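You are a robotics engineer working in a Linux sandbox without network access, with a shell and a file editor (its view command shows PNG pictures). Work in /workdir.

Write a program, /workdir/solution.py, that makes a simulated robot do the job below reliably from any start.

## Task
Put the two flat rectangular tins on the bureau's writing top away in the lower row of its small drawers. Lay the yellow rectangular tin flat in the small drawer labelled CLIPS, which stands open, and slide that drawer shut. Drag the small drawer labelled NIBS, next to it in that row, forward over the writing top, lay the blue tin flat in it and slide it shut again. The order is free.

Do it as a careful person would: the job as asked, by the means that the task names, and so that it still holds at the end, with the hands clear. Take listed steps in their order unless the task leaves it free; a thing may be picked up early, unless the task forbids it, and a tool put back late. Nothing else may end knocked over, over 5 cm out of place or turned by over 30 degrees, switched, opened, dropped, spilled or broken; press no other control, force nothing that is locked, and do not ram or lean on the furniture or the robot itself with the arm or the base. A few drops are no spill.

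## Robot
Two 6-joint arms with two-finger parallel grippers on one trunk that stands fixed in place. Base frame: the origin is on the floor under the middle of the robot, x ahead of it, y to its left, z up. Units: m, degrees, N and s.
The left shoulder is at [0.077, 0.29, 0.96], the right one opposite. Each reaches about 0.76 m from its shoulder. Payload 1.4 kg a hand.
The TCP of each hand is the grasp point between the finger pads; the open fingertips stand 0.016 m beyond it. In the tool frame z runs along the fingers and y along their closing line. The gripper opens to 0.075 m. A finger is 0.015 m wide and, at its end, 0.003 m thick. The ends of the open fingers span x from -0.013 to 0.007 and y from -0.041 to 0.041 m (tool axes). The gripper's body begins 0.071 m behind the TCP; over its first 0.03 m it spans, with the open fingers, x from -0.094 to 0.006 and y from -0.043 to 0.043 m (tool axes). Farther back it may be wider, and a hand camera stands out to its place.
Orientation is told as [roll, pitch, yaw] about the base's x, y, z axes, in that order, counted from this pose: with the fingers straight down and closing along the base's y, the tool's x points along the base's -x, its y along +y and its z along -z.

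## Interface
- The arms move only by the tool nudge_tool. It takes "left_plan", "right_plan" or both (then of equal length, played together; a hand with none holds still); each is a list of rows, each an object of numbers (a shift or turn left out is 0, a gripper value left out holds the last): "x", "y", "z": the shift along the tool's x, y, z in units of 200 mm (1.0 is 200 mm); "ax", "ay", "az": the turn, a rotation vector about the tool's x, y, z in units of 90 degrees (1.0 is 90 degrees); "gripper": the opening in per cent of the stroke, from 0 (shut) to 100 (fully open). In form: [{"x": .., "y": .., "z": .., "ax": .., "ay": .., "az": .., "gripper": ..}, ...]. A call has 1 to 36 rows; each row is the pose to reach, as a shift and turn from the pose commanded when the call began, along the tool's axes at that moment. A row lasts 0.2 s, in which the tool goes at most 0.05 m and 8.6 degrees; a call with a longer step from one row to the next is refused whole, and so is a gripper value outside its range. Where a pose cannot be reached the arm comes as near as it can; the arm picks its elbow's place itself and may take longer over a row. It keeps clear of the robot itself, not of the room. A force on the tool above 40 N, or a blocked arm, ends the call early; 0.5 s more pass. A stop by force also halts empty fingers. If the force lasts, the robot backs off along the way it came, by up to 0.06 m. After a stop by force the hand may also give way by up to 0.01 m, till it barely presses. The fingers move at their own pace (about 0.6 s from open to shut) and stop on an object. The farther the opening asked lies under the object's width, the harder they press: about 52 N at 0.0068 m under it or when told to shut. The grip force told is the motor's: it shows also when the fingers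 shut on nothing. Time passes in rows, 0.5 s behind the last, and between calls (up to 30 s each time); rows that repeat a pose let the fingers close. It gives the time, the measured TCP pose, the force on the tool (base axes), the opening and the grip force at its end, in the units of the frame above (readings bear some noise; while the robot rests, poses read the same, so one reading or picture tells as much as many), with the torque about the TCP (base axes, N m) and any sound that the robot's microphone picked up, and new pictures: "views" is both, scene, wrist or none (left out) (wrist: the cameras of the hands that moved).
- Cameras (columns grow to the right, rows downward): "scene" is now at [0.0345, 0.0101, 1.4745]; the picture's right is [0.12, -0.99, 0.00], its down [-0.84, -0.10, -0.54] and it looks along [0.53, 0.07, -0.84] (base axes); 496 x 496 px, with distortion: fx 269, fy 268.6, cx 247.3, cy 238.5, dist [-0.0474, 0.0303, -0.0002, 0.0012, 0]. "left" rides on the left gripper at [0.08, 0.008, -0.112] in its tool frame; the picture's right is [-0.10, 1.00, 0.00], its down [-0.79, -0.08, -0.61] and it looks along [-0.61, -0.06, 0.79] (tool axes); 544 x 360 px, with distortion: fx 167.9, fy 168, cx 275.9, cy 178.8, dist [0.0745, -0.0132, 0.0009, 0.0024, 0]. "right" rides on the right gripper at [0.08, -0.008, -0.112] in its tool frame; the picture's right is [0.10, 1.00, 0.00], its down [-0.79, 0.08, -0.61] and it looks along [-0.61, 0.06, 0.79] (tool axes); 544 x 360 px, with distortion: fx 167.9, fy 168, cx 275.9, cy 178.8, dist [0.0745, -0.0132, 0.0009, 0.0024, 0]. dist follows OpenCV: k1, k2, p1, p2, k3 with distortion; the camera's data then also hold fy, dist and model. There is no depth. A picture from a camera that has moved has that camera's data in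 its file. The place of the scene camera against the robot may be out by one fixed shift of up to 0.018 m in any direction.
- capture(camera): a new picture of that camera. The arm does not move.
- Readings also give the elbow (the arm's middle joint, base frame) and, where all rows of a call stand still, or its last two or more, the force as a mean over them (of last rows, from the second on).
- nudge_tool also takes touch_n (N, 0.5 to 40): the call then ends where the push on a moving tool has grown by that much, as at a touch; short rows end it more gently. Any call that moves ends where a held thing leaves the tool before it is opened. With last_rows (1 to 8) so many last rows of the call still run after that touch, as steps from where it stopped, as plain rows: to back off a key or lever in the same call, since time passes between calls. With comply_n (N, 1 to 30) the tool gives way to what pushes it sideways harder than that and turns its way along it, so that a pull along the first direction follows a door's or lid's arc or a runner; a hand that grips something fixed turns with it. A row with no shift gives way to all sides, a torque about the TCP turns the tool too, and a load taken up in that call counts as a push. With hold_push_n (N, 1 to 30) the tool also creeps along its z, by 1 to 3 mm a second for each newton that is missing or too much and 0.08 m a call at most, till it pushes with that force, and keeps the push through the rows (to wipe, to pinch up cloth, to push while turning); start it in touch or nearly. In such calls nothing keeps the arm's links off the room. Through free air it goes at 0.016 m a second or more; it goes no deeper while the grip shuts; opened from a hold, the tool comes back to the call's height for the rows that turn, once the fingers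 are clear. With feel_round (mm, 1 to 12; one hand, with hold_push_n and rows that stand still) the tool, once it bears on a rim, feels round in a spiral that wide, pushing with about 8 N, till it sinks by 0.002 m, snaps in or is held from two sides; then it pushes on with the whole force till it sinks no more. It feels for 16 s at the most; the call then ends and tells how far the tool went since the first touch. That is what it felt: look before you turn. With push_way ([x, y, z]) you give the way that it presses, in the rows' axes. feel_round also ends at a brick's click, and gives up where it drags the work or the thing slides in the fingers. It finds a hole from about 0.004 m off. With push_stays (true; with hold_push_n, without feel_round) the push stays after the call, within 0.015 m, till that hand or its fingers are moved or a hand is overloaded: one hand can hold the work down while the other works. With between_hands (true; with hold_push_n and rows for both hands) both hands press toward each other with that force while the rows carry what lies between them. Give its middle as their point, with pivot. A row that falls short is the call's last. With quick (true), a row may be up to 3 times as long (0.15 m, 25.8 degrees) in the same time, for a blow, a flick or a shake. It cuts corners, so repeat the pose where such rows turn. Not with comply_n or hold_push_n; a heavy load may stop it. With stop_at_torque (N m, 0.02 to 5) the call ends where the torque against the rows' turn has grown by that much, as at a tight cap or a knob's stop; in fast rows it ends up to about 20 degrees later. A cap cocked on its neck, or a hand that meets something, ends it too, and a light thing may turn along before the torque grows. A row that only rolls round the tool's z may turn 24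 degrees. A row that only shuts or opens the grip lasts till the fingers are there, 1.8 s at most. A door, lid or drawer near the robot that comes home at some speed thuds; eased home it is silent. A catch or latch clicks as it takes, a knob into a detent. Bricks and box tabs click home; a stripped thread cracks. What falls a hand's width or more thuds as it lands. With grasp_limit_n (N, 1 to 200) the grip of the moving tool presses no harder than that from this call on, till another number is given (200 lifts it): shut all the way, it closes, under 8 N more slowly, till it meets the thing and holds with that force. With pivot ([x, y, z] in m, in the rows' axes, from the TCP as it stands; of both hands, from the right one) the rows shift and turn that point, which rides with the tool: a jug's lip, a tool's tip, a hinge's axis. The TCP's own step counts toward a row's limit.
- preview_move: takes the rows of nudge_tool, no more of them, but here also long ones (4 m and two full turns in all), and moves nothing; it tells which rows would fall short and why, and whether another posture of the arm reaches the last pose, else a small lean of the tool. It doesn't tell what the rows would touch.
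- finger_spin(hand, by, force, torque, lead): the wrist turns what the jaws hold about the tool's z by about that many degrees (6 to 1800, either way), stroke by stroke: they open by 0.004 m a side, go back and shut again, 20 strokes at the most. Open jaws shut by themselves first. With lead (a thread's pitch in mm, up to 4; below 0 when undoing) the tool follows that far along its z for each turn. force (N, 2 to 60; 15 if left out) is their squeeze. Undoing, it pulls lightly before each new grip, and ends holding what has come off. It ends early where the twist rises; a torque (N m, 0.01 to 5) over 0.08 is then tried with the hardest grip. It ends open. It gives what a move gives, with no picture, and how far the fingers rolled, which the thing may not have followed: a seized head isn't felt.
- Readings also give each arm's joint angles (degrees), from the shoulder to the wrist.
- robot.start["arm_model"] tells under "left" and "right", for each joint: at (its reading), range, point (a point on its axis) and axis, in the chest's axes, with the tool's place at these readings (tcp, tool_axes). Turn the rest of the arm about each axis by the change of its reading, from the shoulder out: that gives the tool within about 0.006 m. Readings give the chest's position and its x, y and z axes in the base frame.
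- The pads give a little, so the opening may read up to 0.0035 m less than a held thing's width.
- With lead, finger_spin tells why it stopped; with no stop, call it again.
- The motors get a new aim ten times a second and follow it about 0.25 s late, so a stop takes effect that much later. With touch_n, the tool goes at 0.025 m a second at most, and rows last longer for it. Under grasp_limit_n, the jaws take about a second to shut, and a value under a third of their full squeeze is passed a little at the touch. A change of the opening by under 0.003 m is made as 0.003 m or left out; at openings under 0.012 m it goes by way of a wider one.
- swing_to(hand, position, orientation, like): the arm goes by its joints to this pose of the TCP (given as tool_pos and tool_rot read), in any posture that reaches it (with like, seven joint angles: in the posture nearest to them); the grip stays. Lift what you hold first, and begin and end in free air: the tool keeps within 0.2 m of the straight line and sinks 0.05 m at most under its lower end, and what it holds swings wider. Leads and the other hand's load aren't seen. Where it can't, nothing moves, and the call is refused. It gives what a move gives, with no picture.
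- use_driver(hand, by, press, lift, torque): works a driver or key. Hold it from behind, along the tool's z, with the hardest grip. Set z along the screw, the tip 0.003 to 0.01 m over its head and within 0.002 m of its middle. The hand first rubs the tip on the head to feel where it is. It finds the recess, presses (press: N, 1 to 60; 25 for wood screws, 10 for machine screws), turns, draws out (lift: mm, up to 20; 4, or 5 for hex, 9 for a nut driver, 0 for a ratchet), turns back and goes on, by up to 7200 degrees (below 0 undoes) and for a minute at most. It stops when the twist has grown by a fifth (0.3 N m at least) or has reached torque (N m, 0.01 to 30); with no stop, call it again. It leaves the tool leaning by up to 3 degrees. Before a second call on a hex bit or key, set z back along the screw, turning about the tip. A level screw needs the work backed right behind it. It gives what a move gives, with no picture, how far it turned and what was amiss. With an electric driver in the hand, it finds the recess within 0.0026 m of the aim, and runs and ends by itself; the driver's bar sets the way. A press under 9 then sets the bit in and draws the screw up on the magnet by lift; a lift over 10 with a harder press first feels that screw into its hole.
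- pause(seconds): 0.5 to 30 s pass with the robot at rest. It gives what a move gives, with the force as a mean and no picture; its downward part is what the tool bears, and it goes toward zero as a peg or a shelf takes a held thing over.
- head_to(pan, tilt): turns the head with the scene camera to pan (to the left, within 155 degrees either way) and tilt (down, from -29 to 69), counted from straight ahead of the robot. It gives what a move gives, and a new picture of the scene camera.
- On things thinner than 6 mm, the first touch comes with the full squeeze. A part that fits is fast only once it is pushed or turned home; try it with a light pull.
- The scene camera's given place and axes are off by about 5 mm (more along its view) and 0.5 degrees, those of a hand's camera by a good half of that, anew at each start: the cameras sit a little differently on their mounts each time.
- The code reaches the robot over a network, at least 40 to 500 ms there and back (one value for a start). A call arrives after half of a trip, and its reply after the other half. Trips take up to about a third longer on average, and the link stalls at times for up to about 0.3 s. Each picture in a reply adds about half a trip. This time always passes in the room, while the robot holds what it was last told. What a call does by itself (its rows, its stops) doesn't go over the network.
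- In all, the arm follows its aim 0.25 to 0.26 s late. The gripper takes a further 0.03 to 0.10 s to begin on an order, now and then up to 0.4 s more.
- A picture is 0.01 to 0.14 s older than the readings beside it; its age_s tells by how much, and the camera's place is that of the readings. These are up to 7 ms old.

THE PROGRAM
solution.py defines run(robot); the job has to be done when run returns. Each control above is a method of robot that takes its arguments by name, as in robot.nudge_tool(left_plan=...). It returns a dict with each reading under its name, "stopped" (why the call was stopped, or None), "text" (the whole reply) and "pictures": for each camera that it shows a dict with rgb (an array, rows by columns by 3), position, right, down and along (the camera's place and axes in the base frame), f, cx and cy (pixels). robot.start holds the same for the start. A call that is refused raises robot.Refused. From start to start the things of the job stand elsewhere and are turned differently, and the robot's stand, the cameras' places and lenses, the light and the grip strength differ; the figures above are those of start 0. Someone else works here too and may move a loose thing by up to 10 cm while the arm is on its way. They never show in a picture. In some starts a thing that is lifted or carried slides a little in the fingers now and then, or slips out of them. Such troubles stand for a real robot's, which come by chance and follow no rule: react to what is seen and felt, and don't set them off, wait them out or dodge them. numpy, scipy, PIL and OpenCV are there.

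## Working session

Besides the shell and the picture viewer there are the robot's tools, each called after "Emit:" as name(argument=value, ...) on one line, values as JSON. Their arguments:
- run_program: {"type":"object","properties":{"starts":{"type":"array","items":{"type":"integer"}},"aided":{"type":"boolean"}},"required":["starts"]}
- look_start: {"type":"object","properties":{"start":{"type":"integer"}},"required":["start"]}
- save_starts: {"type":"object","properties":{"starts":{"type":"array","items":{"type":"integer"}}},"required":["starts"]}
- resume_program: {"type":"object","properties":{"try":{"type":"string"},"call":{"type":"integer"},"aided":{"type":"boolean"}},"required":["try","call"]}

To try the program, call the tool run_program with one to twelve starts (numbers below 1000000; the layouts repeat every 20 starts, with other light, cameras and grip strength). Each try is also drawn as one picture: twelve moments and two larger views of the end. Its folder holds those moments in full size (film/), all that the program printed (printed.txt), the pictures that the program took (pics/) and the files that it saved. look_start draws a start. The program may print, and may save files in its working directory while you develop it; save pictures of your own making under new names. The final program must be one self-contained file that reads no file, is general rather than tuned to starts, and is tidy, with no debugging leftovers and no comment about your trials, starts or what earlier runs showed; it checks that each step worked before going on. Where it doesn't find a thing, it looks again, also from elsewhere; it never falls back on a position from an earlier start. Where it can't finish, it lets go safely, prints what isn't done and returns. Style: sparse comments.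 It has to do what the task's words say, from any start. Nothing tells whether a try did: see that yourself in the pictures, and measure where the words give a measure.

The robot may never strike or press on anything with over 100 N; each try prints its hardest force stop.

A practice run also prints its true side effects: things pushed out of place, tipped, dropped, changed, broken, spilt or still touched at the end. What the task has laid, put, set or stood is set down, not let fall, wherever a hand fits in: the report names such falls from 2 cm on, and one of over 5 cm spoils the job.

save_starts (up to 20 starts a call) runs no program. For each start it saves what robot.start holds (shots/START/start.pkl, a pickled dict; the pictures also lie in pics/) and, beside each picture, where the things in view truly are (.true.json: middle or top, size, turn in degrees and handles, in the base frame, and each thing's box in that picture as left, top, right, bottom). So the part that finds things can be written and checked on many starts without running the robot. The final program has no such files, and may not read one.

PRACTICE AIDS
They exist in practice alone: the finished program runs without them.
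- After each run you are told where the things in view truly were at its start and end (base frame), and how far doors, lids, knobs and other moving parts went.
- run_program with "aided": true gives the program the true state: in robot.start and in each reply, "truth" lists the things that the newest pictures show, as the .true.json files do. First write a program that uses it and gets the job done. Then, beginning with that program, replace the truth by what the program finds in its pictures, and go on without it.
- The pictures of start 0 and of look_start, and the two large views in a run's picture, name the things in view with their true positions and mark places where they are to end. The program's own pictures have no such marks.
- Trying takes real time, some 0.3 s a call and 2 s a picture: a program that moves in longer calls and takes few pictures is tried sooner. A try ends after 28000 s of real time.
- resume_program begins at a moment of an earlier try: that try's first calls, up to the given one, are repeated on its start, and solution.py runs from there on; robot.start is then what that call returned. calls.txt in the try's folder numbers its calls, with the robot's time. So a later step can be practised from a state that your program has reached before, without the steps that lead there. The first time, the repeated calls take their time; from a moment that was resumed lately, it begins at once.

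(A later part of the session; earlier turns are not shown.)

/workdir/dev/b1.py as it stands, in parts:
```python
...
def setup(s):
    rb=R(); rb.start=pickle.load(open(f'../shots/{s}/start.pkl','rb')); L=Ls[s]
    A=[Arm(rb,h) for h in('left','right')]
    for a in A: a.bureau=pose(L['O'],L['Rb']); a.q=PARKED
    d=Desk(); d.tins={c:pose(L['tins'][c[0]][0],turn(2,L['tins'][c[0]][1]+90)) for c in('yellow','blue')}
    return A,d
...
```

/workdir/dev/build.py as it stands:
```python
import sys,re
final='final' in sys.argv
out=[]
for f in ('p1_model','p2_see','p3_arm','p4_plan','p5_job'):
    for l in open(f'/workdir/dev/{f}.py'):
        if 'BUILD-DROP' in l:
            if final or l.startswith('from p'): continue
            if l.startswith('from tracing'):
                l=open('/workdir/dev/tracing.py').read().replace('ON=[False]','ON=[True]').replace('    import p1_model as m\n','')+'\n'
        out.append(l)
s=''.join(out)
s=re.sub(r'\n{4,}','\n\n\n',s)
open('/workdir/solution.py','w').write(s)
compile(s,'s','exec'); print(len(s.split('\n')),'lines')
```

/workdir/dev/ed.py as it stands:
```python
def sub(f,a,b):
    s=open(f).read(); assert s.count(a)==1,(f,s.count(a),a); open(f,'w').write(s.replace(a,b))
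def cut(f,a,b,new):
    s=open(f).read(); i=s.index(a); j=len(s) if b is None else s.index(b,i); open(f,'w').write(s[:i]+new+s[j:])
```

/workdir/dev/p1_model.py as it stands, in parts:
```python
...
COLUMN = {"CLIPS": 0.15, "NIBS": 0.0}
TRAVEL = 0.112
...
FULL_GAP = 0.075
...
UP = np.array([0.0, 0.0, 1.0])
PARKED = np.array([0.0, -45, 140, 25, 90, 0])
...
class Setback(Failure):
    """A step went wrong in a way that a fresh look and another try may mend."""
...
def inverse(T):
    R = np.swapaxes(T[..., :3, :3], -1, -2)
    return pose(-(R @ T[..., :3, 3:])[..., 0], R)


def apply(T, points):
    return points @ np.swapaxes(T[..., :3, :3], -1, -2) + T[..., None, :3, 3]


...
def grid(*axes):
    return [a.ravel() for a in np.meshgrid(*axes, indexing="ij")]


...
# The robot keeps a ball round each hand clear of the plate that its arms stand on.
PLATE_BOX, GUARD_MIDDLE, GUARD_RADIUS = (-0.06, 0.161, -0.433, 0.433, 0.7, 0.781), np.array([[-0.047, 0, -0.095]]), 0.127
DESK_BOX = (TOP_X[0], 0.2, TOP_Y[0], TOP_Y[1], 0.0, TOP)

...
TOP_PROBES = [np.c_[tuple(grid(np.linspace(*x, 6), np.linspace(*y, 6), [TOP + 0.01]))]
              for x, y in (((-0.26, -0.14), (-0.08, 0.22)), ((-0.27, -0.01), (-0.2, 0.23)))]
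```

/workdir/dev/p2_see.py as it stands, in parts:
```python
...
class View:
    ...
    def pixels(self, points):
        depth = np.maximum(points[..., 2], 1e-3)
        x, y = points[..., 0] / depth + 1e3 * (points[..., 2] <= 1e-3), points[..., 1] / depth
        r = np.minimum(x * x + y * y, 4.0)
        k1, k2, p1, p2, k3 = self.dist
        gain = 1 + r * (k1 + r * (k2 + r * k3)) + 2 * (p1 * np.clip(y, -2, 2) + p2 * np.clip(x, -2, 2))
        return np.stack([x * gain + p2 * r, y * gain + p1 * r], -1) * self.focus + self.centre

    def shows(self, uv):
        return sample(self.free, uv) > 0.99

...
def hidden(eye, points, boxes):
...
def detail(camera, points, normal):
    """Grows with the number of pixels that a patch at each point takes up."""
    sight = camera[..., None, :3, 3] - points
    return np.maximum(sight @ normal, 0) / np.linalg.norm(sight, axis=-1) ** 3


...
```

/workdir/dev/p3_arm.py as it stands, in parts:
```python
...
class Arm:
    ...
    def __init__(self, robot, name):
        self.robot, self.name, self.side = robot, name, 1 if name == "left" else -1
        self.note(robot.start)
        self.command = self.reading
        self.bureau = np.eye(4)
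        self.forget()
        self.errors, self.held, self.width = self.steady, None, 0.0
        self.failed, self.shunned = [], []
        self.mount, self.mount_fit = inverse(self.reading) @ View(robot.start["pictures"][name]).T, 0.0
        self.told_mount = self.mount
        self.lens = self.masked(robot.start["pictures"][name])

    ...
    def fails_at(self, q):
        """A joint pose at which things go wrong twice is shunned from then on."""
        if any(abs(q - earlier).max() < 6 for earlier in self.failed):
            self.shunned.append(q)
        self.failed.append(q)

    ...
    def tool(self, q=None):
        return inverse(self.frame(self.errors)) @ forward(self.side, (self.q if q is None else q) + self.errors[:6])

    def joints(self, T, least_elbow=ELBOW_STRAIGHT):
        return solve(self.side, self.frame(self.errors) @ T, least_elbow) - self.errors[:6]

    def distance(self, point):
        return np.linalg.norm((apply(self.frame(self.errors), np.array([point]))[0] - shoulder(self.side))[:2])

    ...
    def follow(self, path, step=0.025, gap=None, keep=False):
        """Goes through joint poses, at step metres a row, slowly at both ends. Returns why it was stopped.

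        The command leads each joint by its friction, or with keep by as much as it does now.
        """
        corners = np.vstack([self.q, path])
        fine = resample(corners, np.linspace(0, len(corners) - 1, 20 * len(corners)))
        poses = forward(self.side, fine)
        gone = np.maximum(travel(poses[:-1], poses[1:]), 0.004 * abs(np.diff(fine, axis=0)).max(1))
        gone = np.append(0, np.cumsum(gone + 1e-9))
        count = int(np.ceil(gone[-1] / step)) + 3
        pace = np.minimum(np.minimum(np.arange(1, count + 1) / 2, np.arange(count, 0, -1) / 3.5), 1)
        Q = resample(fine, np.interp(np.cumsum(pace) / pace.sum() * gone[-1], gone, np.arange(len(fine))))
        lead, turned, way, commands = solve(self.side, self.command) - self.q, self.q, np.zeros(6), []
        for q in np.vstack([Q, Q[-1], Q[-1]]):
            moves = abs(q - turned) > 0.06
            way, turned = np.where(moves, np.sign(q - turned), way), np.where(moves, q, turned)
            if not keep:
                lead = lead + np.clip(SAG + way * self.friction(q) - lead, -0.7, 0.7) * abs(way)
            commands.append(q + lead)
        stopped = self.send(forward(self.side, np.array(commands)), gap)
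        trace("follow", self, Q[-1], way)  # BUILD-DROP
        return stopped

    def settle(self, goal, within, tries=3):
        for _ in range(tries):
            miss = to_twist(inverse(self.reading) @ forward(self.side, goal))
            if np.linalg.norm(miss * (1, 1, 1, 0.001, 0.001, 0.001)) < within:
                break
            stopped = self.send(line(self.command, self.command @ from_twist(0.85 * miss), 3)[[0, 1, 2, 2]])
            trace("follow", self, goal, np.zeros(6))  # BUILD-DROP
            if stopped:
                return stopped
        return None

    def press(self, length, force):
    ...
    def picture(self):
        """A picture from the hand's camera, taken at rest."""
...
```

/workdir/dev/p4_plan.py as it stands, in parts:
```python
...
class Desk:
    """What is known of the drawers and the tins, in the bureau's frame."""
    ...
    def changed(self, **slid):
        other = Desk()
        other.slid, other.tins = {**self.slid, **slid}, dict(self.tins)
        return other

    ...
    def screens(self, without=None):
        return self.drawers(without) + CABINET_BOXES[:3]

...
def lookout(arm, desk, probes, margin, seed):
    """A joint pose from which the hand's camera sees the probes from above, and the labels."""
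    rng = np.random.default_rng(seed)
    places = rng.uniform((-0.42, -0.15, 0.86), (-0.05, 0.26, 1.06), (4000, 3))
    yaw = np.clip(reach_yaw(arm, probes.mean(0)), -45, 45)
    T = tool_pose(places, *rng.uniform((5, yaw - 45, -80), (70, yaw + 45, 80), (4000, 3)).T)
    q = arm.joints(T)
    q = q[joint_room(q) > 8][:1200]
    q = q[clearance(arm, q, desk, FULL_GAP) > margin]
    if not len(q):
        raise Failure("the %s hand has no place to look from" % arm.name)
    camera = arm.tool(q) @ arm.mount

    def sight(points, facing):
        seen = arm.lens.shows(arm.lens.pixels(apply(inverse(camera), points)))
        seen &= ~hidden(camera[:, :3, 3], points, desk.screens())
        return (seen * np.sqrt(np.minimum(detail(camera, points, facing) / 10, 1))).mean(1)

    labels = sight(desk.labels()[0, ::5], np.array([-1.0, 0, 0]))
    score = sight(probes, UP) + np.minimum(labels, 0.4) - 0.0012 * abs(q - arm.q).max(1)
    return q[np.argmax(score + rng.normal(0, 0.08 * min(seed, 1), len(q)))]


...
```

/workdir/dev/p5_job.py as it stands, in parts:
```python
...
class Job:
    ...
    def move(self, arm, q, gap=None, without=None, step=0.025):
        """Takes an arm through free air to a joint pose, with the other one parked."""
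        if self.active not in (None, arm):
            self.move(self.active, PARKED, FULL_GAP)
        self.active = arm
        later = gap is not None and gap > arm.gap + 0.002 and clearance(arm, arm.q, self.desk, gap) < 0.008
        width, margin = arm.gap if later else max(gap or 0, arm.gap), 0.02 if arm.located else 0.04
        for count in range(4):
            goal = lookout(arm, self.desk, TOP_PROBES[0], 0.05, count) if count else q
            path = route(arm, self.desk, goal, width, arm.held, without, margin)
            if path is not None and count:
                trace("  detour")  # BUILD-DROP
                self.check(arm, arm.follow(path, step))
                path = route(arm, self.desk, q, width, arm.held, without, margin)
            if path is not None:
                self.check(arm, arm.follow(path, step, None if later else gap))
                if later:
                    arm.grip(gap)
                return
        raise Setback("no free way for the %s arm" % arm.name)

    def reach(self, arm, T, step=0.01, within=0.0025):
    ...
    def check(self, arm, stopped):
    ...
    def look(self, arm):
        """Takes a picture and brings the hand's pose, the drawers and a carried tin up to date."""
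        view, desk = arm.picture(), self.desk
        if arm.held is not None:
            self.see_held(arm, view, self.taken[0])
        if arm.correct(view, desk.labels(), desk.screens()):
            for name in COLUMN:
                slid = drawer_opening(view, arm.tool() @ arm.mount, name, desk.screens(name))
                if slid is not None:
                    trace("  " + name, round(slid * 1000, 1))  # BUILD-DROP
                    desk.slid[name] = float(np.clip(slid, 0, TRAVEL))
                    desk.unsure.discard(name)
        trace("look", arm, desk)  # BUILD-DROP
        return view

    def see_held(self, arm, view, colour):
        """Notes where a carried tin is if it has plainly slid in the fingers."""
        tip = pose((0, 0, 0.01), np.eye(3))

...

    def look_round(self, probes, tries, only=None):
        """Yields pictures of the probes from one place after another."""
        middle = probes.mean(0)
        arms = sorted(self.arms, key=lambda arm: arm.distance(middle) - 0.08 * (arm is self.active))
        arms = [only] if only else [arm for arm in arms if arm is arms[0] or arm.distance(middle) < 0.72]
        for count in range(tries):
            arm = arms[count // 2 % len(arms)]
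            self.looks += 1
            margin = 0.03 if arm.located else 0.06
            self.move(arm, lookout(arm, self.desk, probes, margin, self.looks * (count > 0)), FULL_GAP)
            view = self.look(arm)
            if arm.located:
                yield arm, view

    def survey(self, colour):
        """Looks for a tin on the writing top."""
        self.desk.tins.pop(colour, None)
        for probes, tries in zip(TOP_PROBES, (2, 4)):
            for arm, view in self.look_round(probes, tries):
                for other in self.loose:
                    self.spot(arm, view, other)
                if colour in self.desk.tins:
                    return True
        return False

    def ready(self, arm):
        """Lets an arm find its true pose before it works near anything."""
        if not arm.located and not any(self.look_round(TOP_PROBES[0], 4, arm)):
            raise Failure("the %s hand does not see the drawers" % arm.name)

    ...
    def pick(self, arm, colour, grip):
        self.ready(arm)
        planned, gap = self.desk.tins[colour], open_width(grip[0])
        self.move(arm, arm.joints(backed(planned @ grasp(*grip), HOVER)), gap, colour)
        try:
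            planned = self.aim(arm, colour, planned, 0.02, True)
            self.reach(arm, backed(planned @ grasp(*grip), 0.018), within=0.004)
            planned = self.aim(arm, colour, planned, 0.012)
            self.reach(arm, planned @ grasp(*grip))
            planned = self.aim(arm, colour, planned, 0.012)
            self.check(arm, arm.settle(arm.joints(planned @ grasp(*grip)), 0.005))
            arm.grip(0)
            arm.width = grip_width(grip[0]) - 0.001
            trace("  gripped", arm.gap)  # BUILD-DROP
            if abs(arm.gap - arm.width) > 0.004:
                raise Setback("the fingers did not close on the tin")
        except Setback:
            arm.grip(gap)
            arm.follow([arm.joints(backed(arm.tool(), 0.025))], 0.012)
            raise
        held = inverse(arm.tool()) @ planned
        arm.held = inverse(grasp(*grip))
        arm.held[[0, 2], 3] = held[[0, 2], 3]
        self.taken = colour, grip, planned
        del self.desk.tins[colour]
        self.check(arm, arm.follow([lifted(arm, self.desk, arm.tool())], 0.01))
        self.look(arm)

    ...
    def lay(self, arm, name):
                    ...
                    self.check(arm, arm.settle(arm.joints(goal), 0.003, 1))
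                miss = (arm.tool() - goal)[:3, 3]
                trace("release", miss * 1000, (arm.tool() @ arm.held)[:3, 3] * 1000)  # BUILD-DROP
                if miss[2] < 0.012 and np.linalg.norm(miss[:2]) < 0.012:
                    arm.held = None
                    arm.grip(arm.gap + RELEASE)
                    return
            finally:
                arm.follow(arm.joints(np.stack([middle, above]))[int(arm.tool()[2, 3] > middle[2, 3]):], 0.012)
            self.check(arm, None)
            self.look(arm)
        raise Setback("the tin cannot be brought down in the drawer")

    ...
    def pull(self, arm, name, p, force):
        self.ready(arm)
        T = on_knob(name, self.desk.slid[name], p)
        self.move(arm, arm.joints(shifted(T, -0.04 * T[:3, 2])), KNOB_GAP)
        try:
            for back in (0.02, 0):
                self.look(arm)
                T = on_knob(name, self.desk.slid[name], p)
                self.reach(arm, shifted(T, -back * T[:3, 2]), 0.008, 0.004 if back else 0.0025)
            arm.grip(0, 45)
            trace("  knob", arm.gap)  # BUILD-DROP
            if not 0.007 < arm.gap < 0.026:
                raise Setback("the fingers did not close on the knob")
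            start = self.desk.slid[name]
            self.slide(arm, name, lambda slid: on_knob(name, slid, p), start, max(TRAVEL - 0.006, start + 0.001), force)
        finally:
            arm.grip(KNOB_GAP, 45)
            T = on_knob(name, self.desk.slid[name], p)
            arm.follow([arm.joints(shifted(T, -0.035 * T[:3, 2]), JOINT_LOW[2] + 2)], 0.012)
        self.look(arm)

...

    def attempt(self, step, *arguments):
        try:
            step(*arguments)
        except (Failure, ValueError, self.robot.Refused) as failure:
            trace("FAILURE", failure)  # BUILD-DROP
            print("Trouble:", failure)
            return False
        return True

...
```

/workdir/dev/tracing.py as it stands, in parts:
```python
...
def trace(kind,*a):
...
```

```bash
cd /workdir/dev; python3 - <<'E'
from ed import *
f='p1_model.py'
sub(f,'''PLATE_BOX, GUARD_MIDDLE, GUARD_RADIUS = (-0.06, 0.161, -0.433, 0.433, 0.7, 0.781), np.array([[-0.047, 0, -0.095]]), 0.127
''','''PLATE_BOX = (-0.06, 0.161, -0.433, 0.433, 0.7, 0.781)
GUARD_MIDDLE, GUARD_RADIUS = np.array([[-0.047, 0, -0.095]]), 0.127
''')
sub(f,'''              for x, y in (((-0.26, -0.14), (-0.08, 0.22)), ((-0.27, -0.01), (-0.2, 0.23)))]
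''','''              for x, y in (((-0.26, -0.14), (-0.08, 0.22)), ((-0.27, -0.01), (-0.2, 0.23)))]
FRONT_PROBES = np.c_[tuple(grid([-0.03], [-0.4, -0.35, -0.3, -0.25, 0.1, 0.15, 0.2, 0.25], [0.87, 0.91, 0.95]))]
''')
f='p3_arm.py'
sub(f,'''        self.failed, self.shunned = [], []
''','''        self.goal, self.failed, self.shunned = self.q, [], []
''')
sub(f,'''        corners = np.vstack([self.q, path])
''','''        corners, self.goal = np.vstack([self.q, path]), path[-1]
''')
f='p4_plan.py'
sub(f,'''    labels = sight(desk.labels()[0, ::5], np.array([-1.0, 0, 0]))
    score = sight(probes, UP) + np.minimum(labels, 0.4) - 0.0012 * abs(q - arm.q).max(1)
''','''    front = np.array([-1.0, 0, 0])
    labels = np.minimum(sight(desk.labels()[0, ::5], front), 0.4) if arm.located else 3 * sight(FRONT_PROBES, front)
    score = sight(probes, UP) + labels - 0.0012 * abs(q - arm.q).max(1)
''')
f='p5_job.py'
sub(f,'''        raise Setback("no free way for the %s arm" % arm.name)
''','''        arm.fails_at(q)
        raise Setback("no free way for the %s arm" % arm.name)
''')
sub(f,'''        if stopped:
            raise Setback(stopped)
''','''        if stopped:
            arm.fails_at(arm.goal)
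            raise Setback(stopped)
''')
sub(f,'''        view, desk = arm.picture(), self.desk
''','''        view, desk, located = arm.picture(), self.desk, arm.located
''')
sub(f,'''        trace("look", arm, desk)  # BUILD-DROP
        return view
''','''        trace("look", arm, desk)  # BUILD-DROP
        if located and not arm.located:
            desk.unsure.update(COLUMN)
            raise Setback("the labels are not where the %s hand expects them" % arm.name)
        return view
''')
cut(f,'    def look_round(','    def survey(','''    def look_at(self, arm, probes, afresh):
        """A picture of the probes by an arm that has found its true pose, or None."""
        for count in range(3):
            self.looks += 1
            if not arm.located:
                arm.errors = arm.steady
            margin, seed = 0.03 if arm.located else 0.06, self.looks if afresh or count else 0
            self.move(arm, lookout(arm, self.desk, probes, margin, seed), FULL_GAP)
            view = self.look(arm)
            if arm.located:
                return view
        return None

    def look_round(self, probes, tries):
        """Yields pictures of the probes from one place after another."""
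        middle = probes.mean(0)
        arms = sorted(self.arms, key=lambda arm: arm.distance(middle) - 0.08 * (arm is self.active))
        arms = [arm for arm in arms if arm is arms[0] or arm.distance(middle) < 0.72]
        for count in range(tries):
            arm = arms[count // 2 % len(arms)]
            view = self.look_at(arm, probes, count > 0)
            if view:
                yield arm, view

''')
sub(f,'''not any(self.look_round(TOP_PROBES[0], 4, arm)):''','''not any(self.look_at(arm, TOP_PROBES[0], afresh) for afresh in (False, True)):''')
sub(f,'''            if abs(arm.gap - arm.width) > 0.004:
                raise Setback("the fingers did not close on the tin")
''','''            if abs(arm.gap - arm.width) > 0.004:
                self.check(arm, "the fingers did not close on the tin")
''')
sub(f,'''                raise Setback("the fingers did not close on the knob")
''','''                self.check(arm, "the fingers did not close on the knob")
''')
sub(f,'''                arm.follow(arm.joints(np.stack([middle, above]))[int(arm.tool()[2, 3] > middle[2, 3]):], 0.012)
''','''                for T in (middle, above)[int(arm.tool()[2, 3] > middle[2, 3]):]:
                    arm.follow([arm.joints(T)], 0.008)
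''')
sub(f,'''    def attempt(self, step, *arguments):
        try:
''','''    def attempt(self, step, *arguments):
        self.sinks = {}
        for arm in self.arms:
            arm.failed, arm.shunned = [], []
        try:
''')
E
cat rep.py; cat mc.py; cat fl.py; cat tracing.py; ls /workdir /workdir/shots | head -80
```

```text
import pickle,cv2,sys
from p5_job import *
np.set_printoptions(suppress=True,linewidth=200,precision=1)
def load(run,n,before=False):
    d=pickle.load(open(f'/workdir/runs/{run}/look{n:02d}.pkl','rb'))
    a=Arm.__new__(Arm); a.__dict__.update(d['arm']); k=Desk(); k.slid=d['slid']; k.tins=d['tins']
    if before: a.errors,a.doubt,a.held=a.before
    v=a.masked(a.shot['pictures'][a.name]); a.lens=v
    return a,k,v
def draw(v,sets,k=3,crop=None,img=None):
    o=np.ascontiguousarray(v.rgb.astype(np.uint8)[...,::-1]) if img is None else np.clip(img,0,255).astype(np.uint8)[...,None].repeat(3,2)
    o=cv2.resize(o,None,fx=k,fy=k,interpolation=cv2.INTER_CUBIC)
    for pts,col in sets:
        for u in v.pixels(pts.reshape(-1,3)): cv2.circle(o,tuple(((np.clip(u,-99,999)+.5)*k).astype(int)),1,col,-1)
    if crop: o=o[crop[2]*k:crop[3]*k,crop[0]*k:crop[1]*k]
    return np.ascontiguousarray(o[::-1,::-1])
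def overlay(run,n,k=2,crop=None):
    a,d,v=load(run,n); C=inverse(a.tool()@a.mount)
    S=[(apply(C,label_edges(list(d.slid.values()))[0]),(0,0,255))]
    for T in d.tins.values(): S.append((apply(C@T,TIN_POINTS),(0,255,0)))
    if a.held is not None: S.append((apply(inverse(a.mount)@a.held,TIN_POINTS),(255,0,255)))
    o=draw(v,S,k,crop); cv2.putText(o,f'{run} {n}',(4,16),0,.5,(0,255,255),1); return o
if __name__=='__main__':
    run=sys.argv[1]; k=int(sys.argv[2]); crop=None if k<3 else (150,400,60,260); ims=[overlay(run,int(n),k,crop) for n in sys.argv[3:]]
    c=3 if k==1 else 2
    while len(ims)%c: ims.append(ims[0]*0)
    cv2.imwrite('/tmp/m.png',np.vstack([np.hstack(ims[i:i+c]) for i in range(0,len(ims),c)]))
import sys,time,collections
from b1 import *
from p5_job import *
class Sim(Job):
    def __init__(s,A): s.arms=A; s.sinks={}; s.active=None; s.looks=0; s.missed=None; s.loose=list(DRAWER_OF)
    def put_back(s): pass
    def survey(s,c): s.desk.tins[c]=s.true; return True
    def measure(s,n): return s.desk.slid[n]
    def in_drawer(s,c): return s.done is not None
    def pick(s,arm,c,grip): s.taken=c,grip,s.desk.tins.pop(c); s.active=arm
    def set_down(s,arm,place):
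        r=s.rng; s.true=shifted(place,r.normal(size=3)*(.003,.003,0))@pose(np.zeros(3),turn(2,r.normal()*2)); s.desk.tins[s.taken[0]]=s.true; s.log+='m'
    def lay(s,arm,name): s.done=s.sink(arm,name,*s.taken[1]); s.log+='L'
    def pull(s,arm,name,p,f):
        if box_distance(apply(s.true,TIN_POINTS),sweep(name,p)).min()<0: s.log+='!'
        s.desk.slid[name]=TRAVEL; s.log+='p'
    def push(s,name,end,force=None): s.desk.slid[name]=end; s.log+='u'
    def best_hold(s,name,hold,inmost,desk):
        k=name,hold,round(inmost,3),len(desk.tins)
        if k not in s.holds or desk.tins: s.holds[k]=Job.best_hold(s,name,hold,inmost,desk)
        return s.holds[k]
N=int(sys.argv[1]); xr=eval(sys.argv[2])
for lay in map(int,sys.argv[3:]):
    A,d0=setup(lay); J=Sim(A); J.holds={}; rng=J.rng=np.random.default_rng(lay); t0=time.time()
    for colour,slid in(('yellow',dict(CLIPS=TRAVEL,NIBS=0.)),('blue',dict(CLIPS=0.,NIBS=0.)),('blue',dict(CLIPS=0.,NIBS=TRAVEL))):
        res=[]; bad=[]; y0=COLUMN[DRAWER_OF[colour]]
        while len(res)<N:
            J.desk=Desk().changed(**slid); T=pose((rng.uniform(*xr),rng.uniform(max(y0-.16,-.125),min(y0+.16,.205)),TOP+TIN_HALF[2]),turn(2,rng.uniform(-90,90)))
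            if box_distance(apply(T,TIN_POINTS),J.desk.obstacles()).min()<0.005: continue
            J.true=T; J.done=None; J.log=''
            try: J.put_away(colour); res.append(J.done)
            except Failure as f: res.append(np.inf); J.log+=' '+str(f)[-25:]
            if res[-1]>1 or '!' in J.log or len(J.log)>4: bad.append(f'({T[0,3]*1000:.0f},{T[1,3]*1000:.0f},{heading(T):.0f}) {J.log}')
        r=np.array(res); print(lay,colour,slid['NIBS']>0,'fail %d/%d'%((r>1).sum(),N),'sink med %.0f max %.0f'%(np.median(r[r<1])*1000,r[r<1].max()*1000),bad,flush=True)
    print('  %.0fs'%(time.time()-t0))
from rep import *
import glob,os,re
def firsts(pats=('019','020','021','022','023','025')):
    out=[]
    for run in sorted(sum((glob.glob('/workdir/runs/'+p+'_*') for p in pats),[])):
        fs=sorted(glob.glob(run+'/look*.pkl'),key=lambda f:int(re.findall(r'look(\d+)',f)[0]))
        first,last={}, {}
        for n,f in enumerate(fs,1):
            d=pickle.load(open(f,'rb'))['arm']; first.setdefault(d['name'],n); last[d['name']]=(d['steady'],d['doubt'])
        out.append((os.path.basename(run),first,last))
    return out
if __name__=='__main__':
    F=firsts(); pickle.dump(F,open('/tmp/firsts.pkl','wb'))
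    S=[]
    for run,first,last in F:
        s=run
        for k in last:
            e,D=last[k]; S.append(e)
            s+=' | %s n%d %s %s %.1f'%(k[0],first[k],e[:6].round(1),(e[6:9]*1000).round(),e[9])
        print(s)
    S=np.array(S); print('mean',S.mean(0)*([1]*6+[1000]*3+[1]),'sd',S.std(0)*([1]*6+[1000]*3+[1]))
    print('post sd',np.sqrt(np.diag(D))*([1]*6+[1000]*3+[1]))
import numpy as np,time
ON=[False]; LOG=[]
def trace(kind,*a):
    if not ON[0]: return
    import p1_model as m
    np.set_printoptions(suppress=True,linewidth=220,precision=1)
    f=open('trace.txt','a')
    def P(*x): print(*x,file=f)
    if kind=='send':
        arm,r=a; arm.reply=r
        if r['stopped']: P('  STOP',r['stopped'][:150])
        t=[l for l in r['text'].split('\n') if 'sound' in l.lower() or 'heard' in l.lower() or 'out of reach' in l]
        if t: P('  TEXT',t)
    elif kind=='follow':
        arm,q,way=a; r=arm.reply
        P('  %s t%.0f'%(arm.name[0],r['clock']),'at',arm.tool()[:3,3]*1000,'err',(arm.tool()-arm.tool(q))[:3,3]*1000,'q',arm.q.round(),'dq',arm.q-q,''.join('-0+'[int(w)+1] for w in way),'F',r[arm.name+'_contact_force'],'gap',arm.gap)
    elif kind=='correct':
        arm,e,n,seen=a; old=arm.errors; T=arm.tool(); arm.errors=e; T2=arm.tool(); arm.errors=old
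        P('  fix %d/%d'%(n,seen),'moves tip by',(T2-T)[:3,3]*1000)
    elif kind=='capture':
        arm,r=a; arm.shot=r; arm.before=(arm.errors.copy(),arm.doubt.copy(),None if arm.held is None else arm.held.copy())
    elif kind=='look':
        import pickle
        arm,desk=a; LOG.append(1); n=len(LOG)
        P('  look',n,'at',arm.tool()[:3,3]*1000)
        pickle.dump(dict(arm={k:v for k,v in arm.__dict__.items() if k not in('robot','lens','reply')},slid=dict(desk.slid),tins=dict(desk.tins)),open('look%02d.pkl'%n,'wb'))
    else: P(kind,*a)
    f.close()
/workdir:
dev
m0.png
m1.png
pics
runs
shots
solution.py
start0
tab.py
v.png

/workdir/shots:
0
1
10
11
12
13
14
15
16
17
18
19
2
3
4
5
6
7
8
9
```

```bash
cd /workdir/dev; cat b1.py | head -30; cat > lk.py <<'E'
import sys
from b1 import *
from p5_job import *
rng=np.random.default_rng(0)
sd=np.array([.6,.3,.4,2.5,2.5,3.2,.012,.012,.0007,.4])
for lay in range(20):
    A,d=setup(lay); s='%2d'%lay
    for a in A:
      for slid in (dict(CLIPS=TRAVEL,NIBS=0.),):
        d=Desk().changed(**slid)
        a.shunned=[]; a.located=False; a.errors=np.zeros(10); a.q=PARKED
        dist=a.distance(TOP_PROBES[0].mean(0))
        s+=' | %s %.2f'%(a.name[0],dist)
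        if dist>0.75: continue
        for seed in (0,2,3):
            try: q=lookout(a,d,TOP_PROBES[0],0.06,seed)
            except Failure as f: s+=' none'; continue
            ok=[];top=[];det=[]
            for k in range(40):
                a.errors=rng.normal(size=10)*sd; cam=a.tool(q)@a.mount; a.errors=np.zeros(10)
                P=d.labels()[0]; seen=a.lens.shows(a.lens.pixels(apply(inverse(cam),P)))&~hidden(cam[:3,3],P,d.screens())
                y=P[seen][:,1]; ok.append(min((y>.075).sum(),(y<-.225).sum())>=20)
                P=TOP_PROBES[0]; top.append((a.lens.shows(a.lens.pixels(apply(inverse(cam),P)))&~hidden(cam[:3,3],P,d.screens())).mean())
            cam=a.tool(q)@a.mount
            det=detail(cam,np.array([[0,.15,.92],[0,-.3,.92]]),np.array([-1.,0,0]))
            s+=' [%3d%% top %3d%% det %.1f %.1f]'%(100*np.mean(ok),100*np.mean(top),*det)
    print(s,flush=True)
E
python3 lk.py
```

```text
import pickle,time,geo,sys
from p4_plan import *
np.set_printoptions(suppress=True,linewidth=200,precision=1)
Ls=geo.layouts()
class R: pass
def setup(s):
    rb=R(); rb.start=pickle.load(open(f'../shots/{s}/start.pkl','rb')); L=Ls[s]
    A=[Arm(rb,h) for h in('left','right')]
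    for a in A: a.bureau=pose(L['O'],L['Rb']); a.q=PARKED
    d=Desk(); d.tins={c:pose(L['tins'][c[0]][0],turn(2,L['tins'][c[0]][1]+90)) for c in('yellow','blue')}
    return A,d
def desc(T): 
    z=T[:3,2]; return f'{T[:3,3]*1000} tilt {np.degrees(np.arccos(-z[2])):.0f} yaw {np.degrees(np.arctan2(z[1],z[0])):.0f} slope {np.degrees(np.arcsin(T[2,1])):.0f}'
if __name__=='__main__':
  for s in (0,2,12,15,5,11,1,7,8,19):
    A,d=setup(s); d.tins={}
    for name,dd in(('CLIPS',d),('NIBS',d.changed(CLIPS=0,NIBS=TRAVEL))):
        for a in A:
            t=time.time(); r=[laying(a,dd,name,inverse(grasp(0,phi,FAR_END[0])),.044) for phi in(5,10,15,20,30,40)]; f=np.array([x[1] for x in r])
            if not np.isfinite(f.min()): continue
            T=r[f.argmin()][0]; held=inverse(grasp(0,(5,10,15,20,30,40)[f.argmin()],FAR_END[0])); W=way_in(a,dd,T,held,.044)
            Q=resample(a.joints(np.concatenate([W,T[None]])),np.linspace(0,2,30))
            print(s,name,a.name[0],f*1000,desc(T),'j3 %.0f'%a.joints(T)[2],'in %.1f'%(1000*clearance(a,Q,dd,.054,held,may_rest=True).min()),'%.1fs'%(time.time()-t))
 0 | l 0.58 [100% top  82% det 6.6 1.0] [100% top  97% det 5.7 1.4] [100% top  88% det 6.4 1.7] | r 0.59 [100% top  92% det 7.0 1.9] [ 67% top  81% det 5.8 2.5] [ 82% top  89% det 7.6 2.2]
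 1 | l 0.79 | r 0.34 [100% top  97% det 5.4 1.6] [100% top  64% det 8.2 1.5] [100% top  84% det 5.3 4.2]
 2 | l 0.71 [100% top  83% det 7.5 1.1] [100% top  85% det 5.7 1.5] [100% top  80% det 6.4 1.3] | r 0.52 [100% top  68% det 7.8 2.3] [ 97% top  94% det 6.3 1.6] [ 75% top  62% det 9.9 1.7]
 3 | l 0.58 [100% top  85% det 6.5 2.2] [100% top  35% det 9.2 2.4] [100% top  90% det 6.3 1.6] | r 0.59 [ 95% top  91% det 7.3 1.9] [ 95% top  92% det 4.8 3.4] [100% top  63% det 4.7 4.9]
 4 | l 0.58 [100% top  82% det 6.6 1.0] [100% top  97% det 5.7 1.4] [ 97% top  87% det 6.5 1.7] | r 0.59 [100% top  93% det 7.1 1.9] [ 95% top  94% det 4.7 3.4] [100% top  61% det 4.6 4.9]
 5 | l 0.57 [100% top  64% det 8.2 1.5] [ 97% top  46% det 9.2 2.3] [100% top  64% det 5.6 3.2] | r 0.52 [ 82% top  92% det 7.4 1.9] [100% top  87% det 7.7 2.0] [ 97% top  35% det 10.2 2.8]
 6 | l 0.75 [100% top  54% det 8.1 1.4] [100% top  80% det 8.4 1.1] [100% top  95% det 6.6 1.4] | r 0.29 [ 75% top  88% det 7.0 2.1] [100% top  71% det 6.9 1.6] [100% top  72% det 6.0 2.9]
 7 | l 0.81 | r 0.43 [100% top  89% det 6.8 2.2] [100% top  62% det 10.2 2.3] [ 90% top  95% det 5.4 2.1]
 8 | l 0.86 | r 0.55 [ 40% top  74% det 5.3 5.2] [100% top  32% det 7.3 3.5] [100% top  55% det 4.4 6.4]
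 9 | l 0.52 [100% top  80% det 7.9 1.3] [100% top  97% det 5.7 1.4] [100% top  68% det 5.5 3.5] | r 0.58 [100% top  85% det 5.5 2.4] [100% top  97% det 2.6 5.5] [100% top  75% det 7.7 1.9]
10 | l 0.58 [100% top  82% det 6.4 2.2] [ 97% top  38% det 9.1 2.4] [100% top  91% det 6.3 1.6] | r 0.59 [ 97% top  92% det 7.2 1.9] [ 97% top  95% det 4.8 3.4] [100% top  71% det 4.7 4.9]
11 | l 0.48 [100% top  88% det 5.0 2.4] [ 97% top  78% det 8.1 1.1] [100% top  79% det 6.4 1.9] | r 0.64 [100% top  88% det 5.5 2.6] [ 97% top  57% det 6.3 2.0] [100% top  90% det 6.2 2.2]
12 | l 0.64 [100% top  98% det 6.2 1.6] [100% top  94% det 5.3 1.6] [100% top  78% det 6.0 1.1] | r 0.55 [100% top  73% det 2.9 6.5] [100% top  58% det 8.4 1.5] [100% top  83% det 2.9 4.9]
13 | l 0.58 [100% top  88% det 6.3 2.2] [100% top  43% det 8.9 2.4] [100% top  91% det 6.2 1.6] | r 0.59 [ 87% top  92% det 7.3 1.9] [ 35% top  79% det 6.0 2.4] [100% top  68% det 4.7 4.9]
14 | l 0.71 [ 97% top  85% det 7.3 1.1] [100% top  84% det 5.6 1.5] [100% top  80% det 6.2 1.3] | r 0.52 [100% top  65% det 3.4 5.7] [ 70% top  95% det 6.5 1.6] [100% top  93% det 5.7 1.7]
15 | l 0.54 [ 97% top  80% det 7.5 1.4] [100% top  83% det 8.8 1.0] [100% top  94% det 6.1 1.4] | r 0.65 [ 97% top  94% det 4.3 3.0] [ 97% top  83% det 5.7 2.6] [100% top  77% det 7.5 1.9]
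16 | l 0.58 [100% top  58% det 8.0 1.9] [100% top  33% det 9.1 2.5] [100% top  90% det 6.3 1.7] | r 0.59 [ 92% top  91% det 7.2 1.8] [ 95% top  95% det 4.7 3.4] [100% top  68% det 4.7 4.8]
17 | l 0.58 [100% top  79% det 7.7 1.3] [100% top  40% det 8.9 2.5] [100% top  88% det 6.2 1.6] | r 0.59 [ 95% top  90% det 7.3 1.9] [ 95% top  92% det 4.8 3.5] [ 57% top  85% det 8.0 2.2]
18 | l 0.58 [100% top  83% det 6.6 1.0] [100% top  98% det 5.7 1.4] [ 97% top  90% det 6.5 1.6] | r 0.59 [ 90% top  93% det 7.2 1.9] [100% top  93% det 4.8 3.5] [ 77% top  94% det 5.5 2.1]
19 | l 0.79 | r 0.55 [100% top  91% det 4.7 4.3] [100% top  80% det 3.6 4.8] [100% top  77% det 4.9 5.6]
```

```bash
cd /workdir/dev; (timeout 500 python3 mc.py 12 "(-0.26,-0.1)" 5 11 6 8 > /tmp/mc1.txt 2>&1 &) ; timeout 500 python3 mc.py 12 "(-0.26,-0.1)" 1 7 9 19 > /tmp/mc2.txt 2>&1; sleep 5; cat /tmp/mc1.txt /tmp/mc2.txt; python3 build.py
```

```text
5 yellow False fail 0/12 sink med 5 max 23 []
5 blue False fail 0/12 sink med 1 max 4 []
5 blue True fail 1/12 sink med 1 max 1 ['(-127,-119,10) up ot be taken where it lies']
  29s
11 yellow False fail 0/12 sink med 1 max 1 []
11 blue False fail 0/12 sink med 3 max 3 []
11 blue True fail 0/12 sink med 3 max 3 []
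  25s
6 yellow False fail 0/12 sink med 1 max 1 []
6 blue False fail 0/12 sink med 1 max 1 []
6 blue True fail 0/12 sink med 1 max 5 []
  15s
8 yellow False fail 0/12 sink med 19 max 24 []
1 yellow False fail 0/12 sink med 1 max 1 []
1 blue False fail 0/12 sink med 1 max 1 []
1 blue True fail 0/12 sink med 1 max 1 []
  16s
7 yellow False fail 0/12 sink med 1 max 3 []
7 blue False fail 0/12 sink med 1 max 1 []
7 blue True fail 0/12 sink med 1 max 4 []
  20s
9 yellow False fail 0/12 sink med 1 max 1 []
9 blue False fail 0/12 sink med 10 max 26 []
9 blue True fail 0/12 sink med 14 max 26 []
  23s
19 yellow False fail 1/12 sink med 18 max 23 ['(-193,189,-41) u and cannot be taken there']
19 blue False fail 0/12 sink med 1 max 4 []
19 blue True fail 0/12 sink med 3 max 11 []
  15s
1618 lines
```

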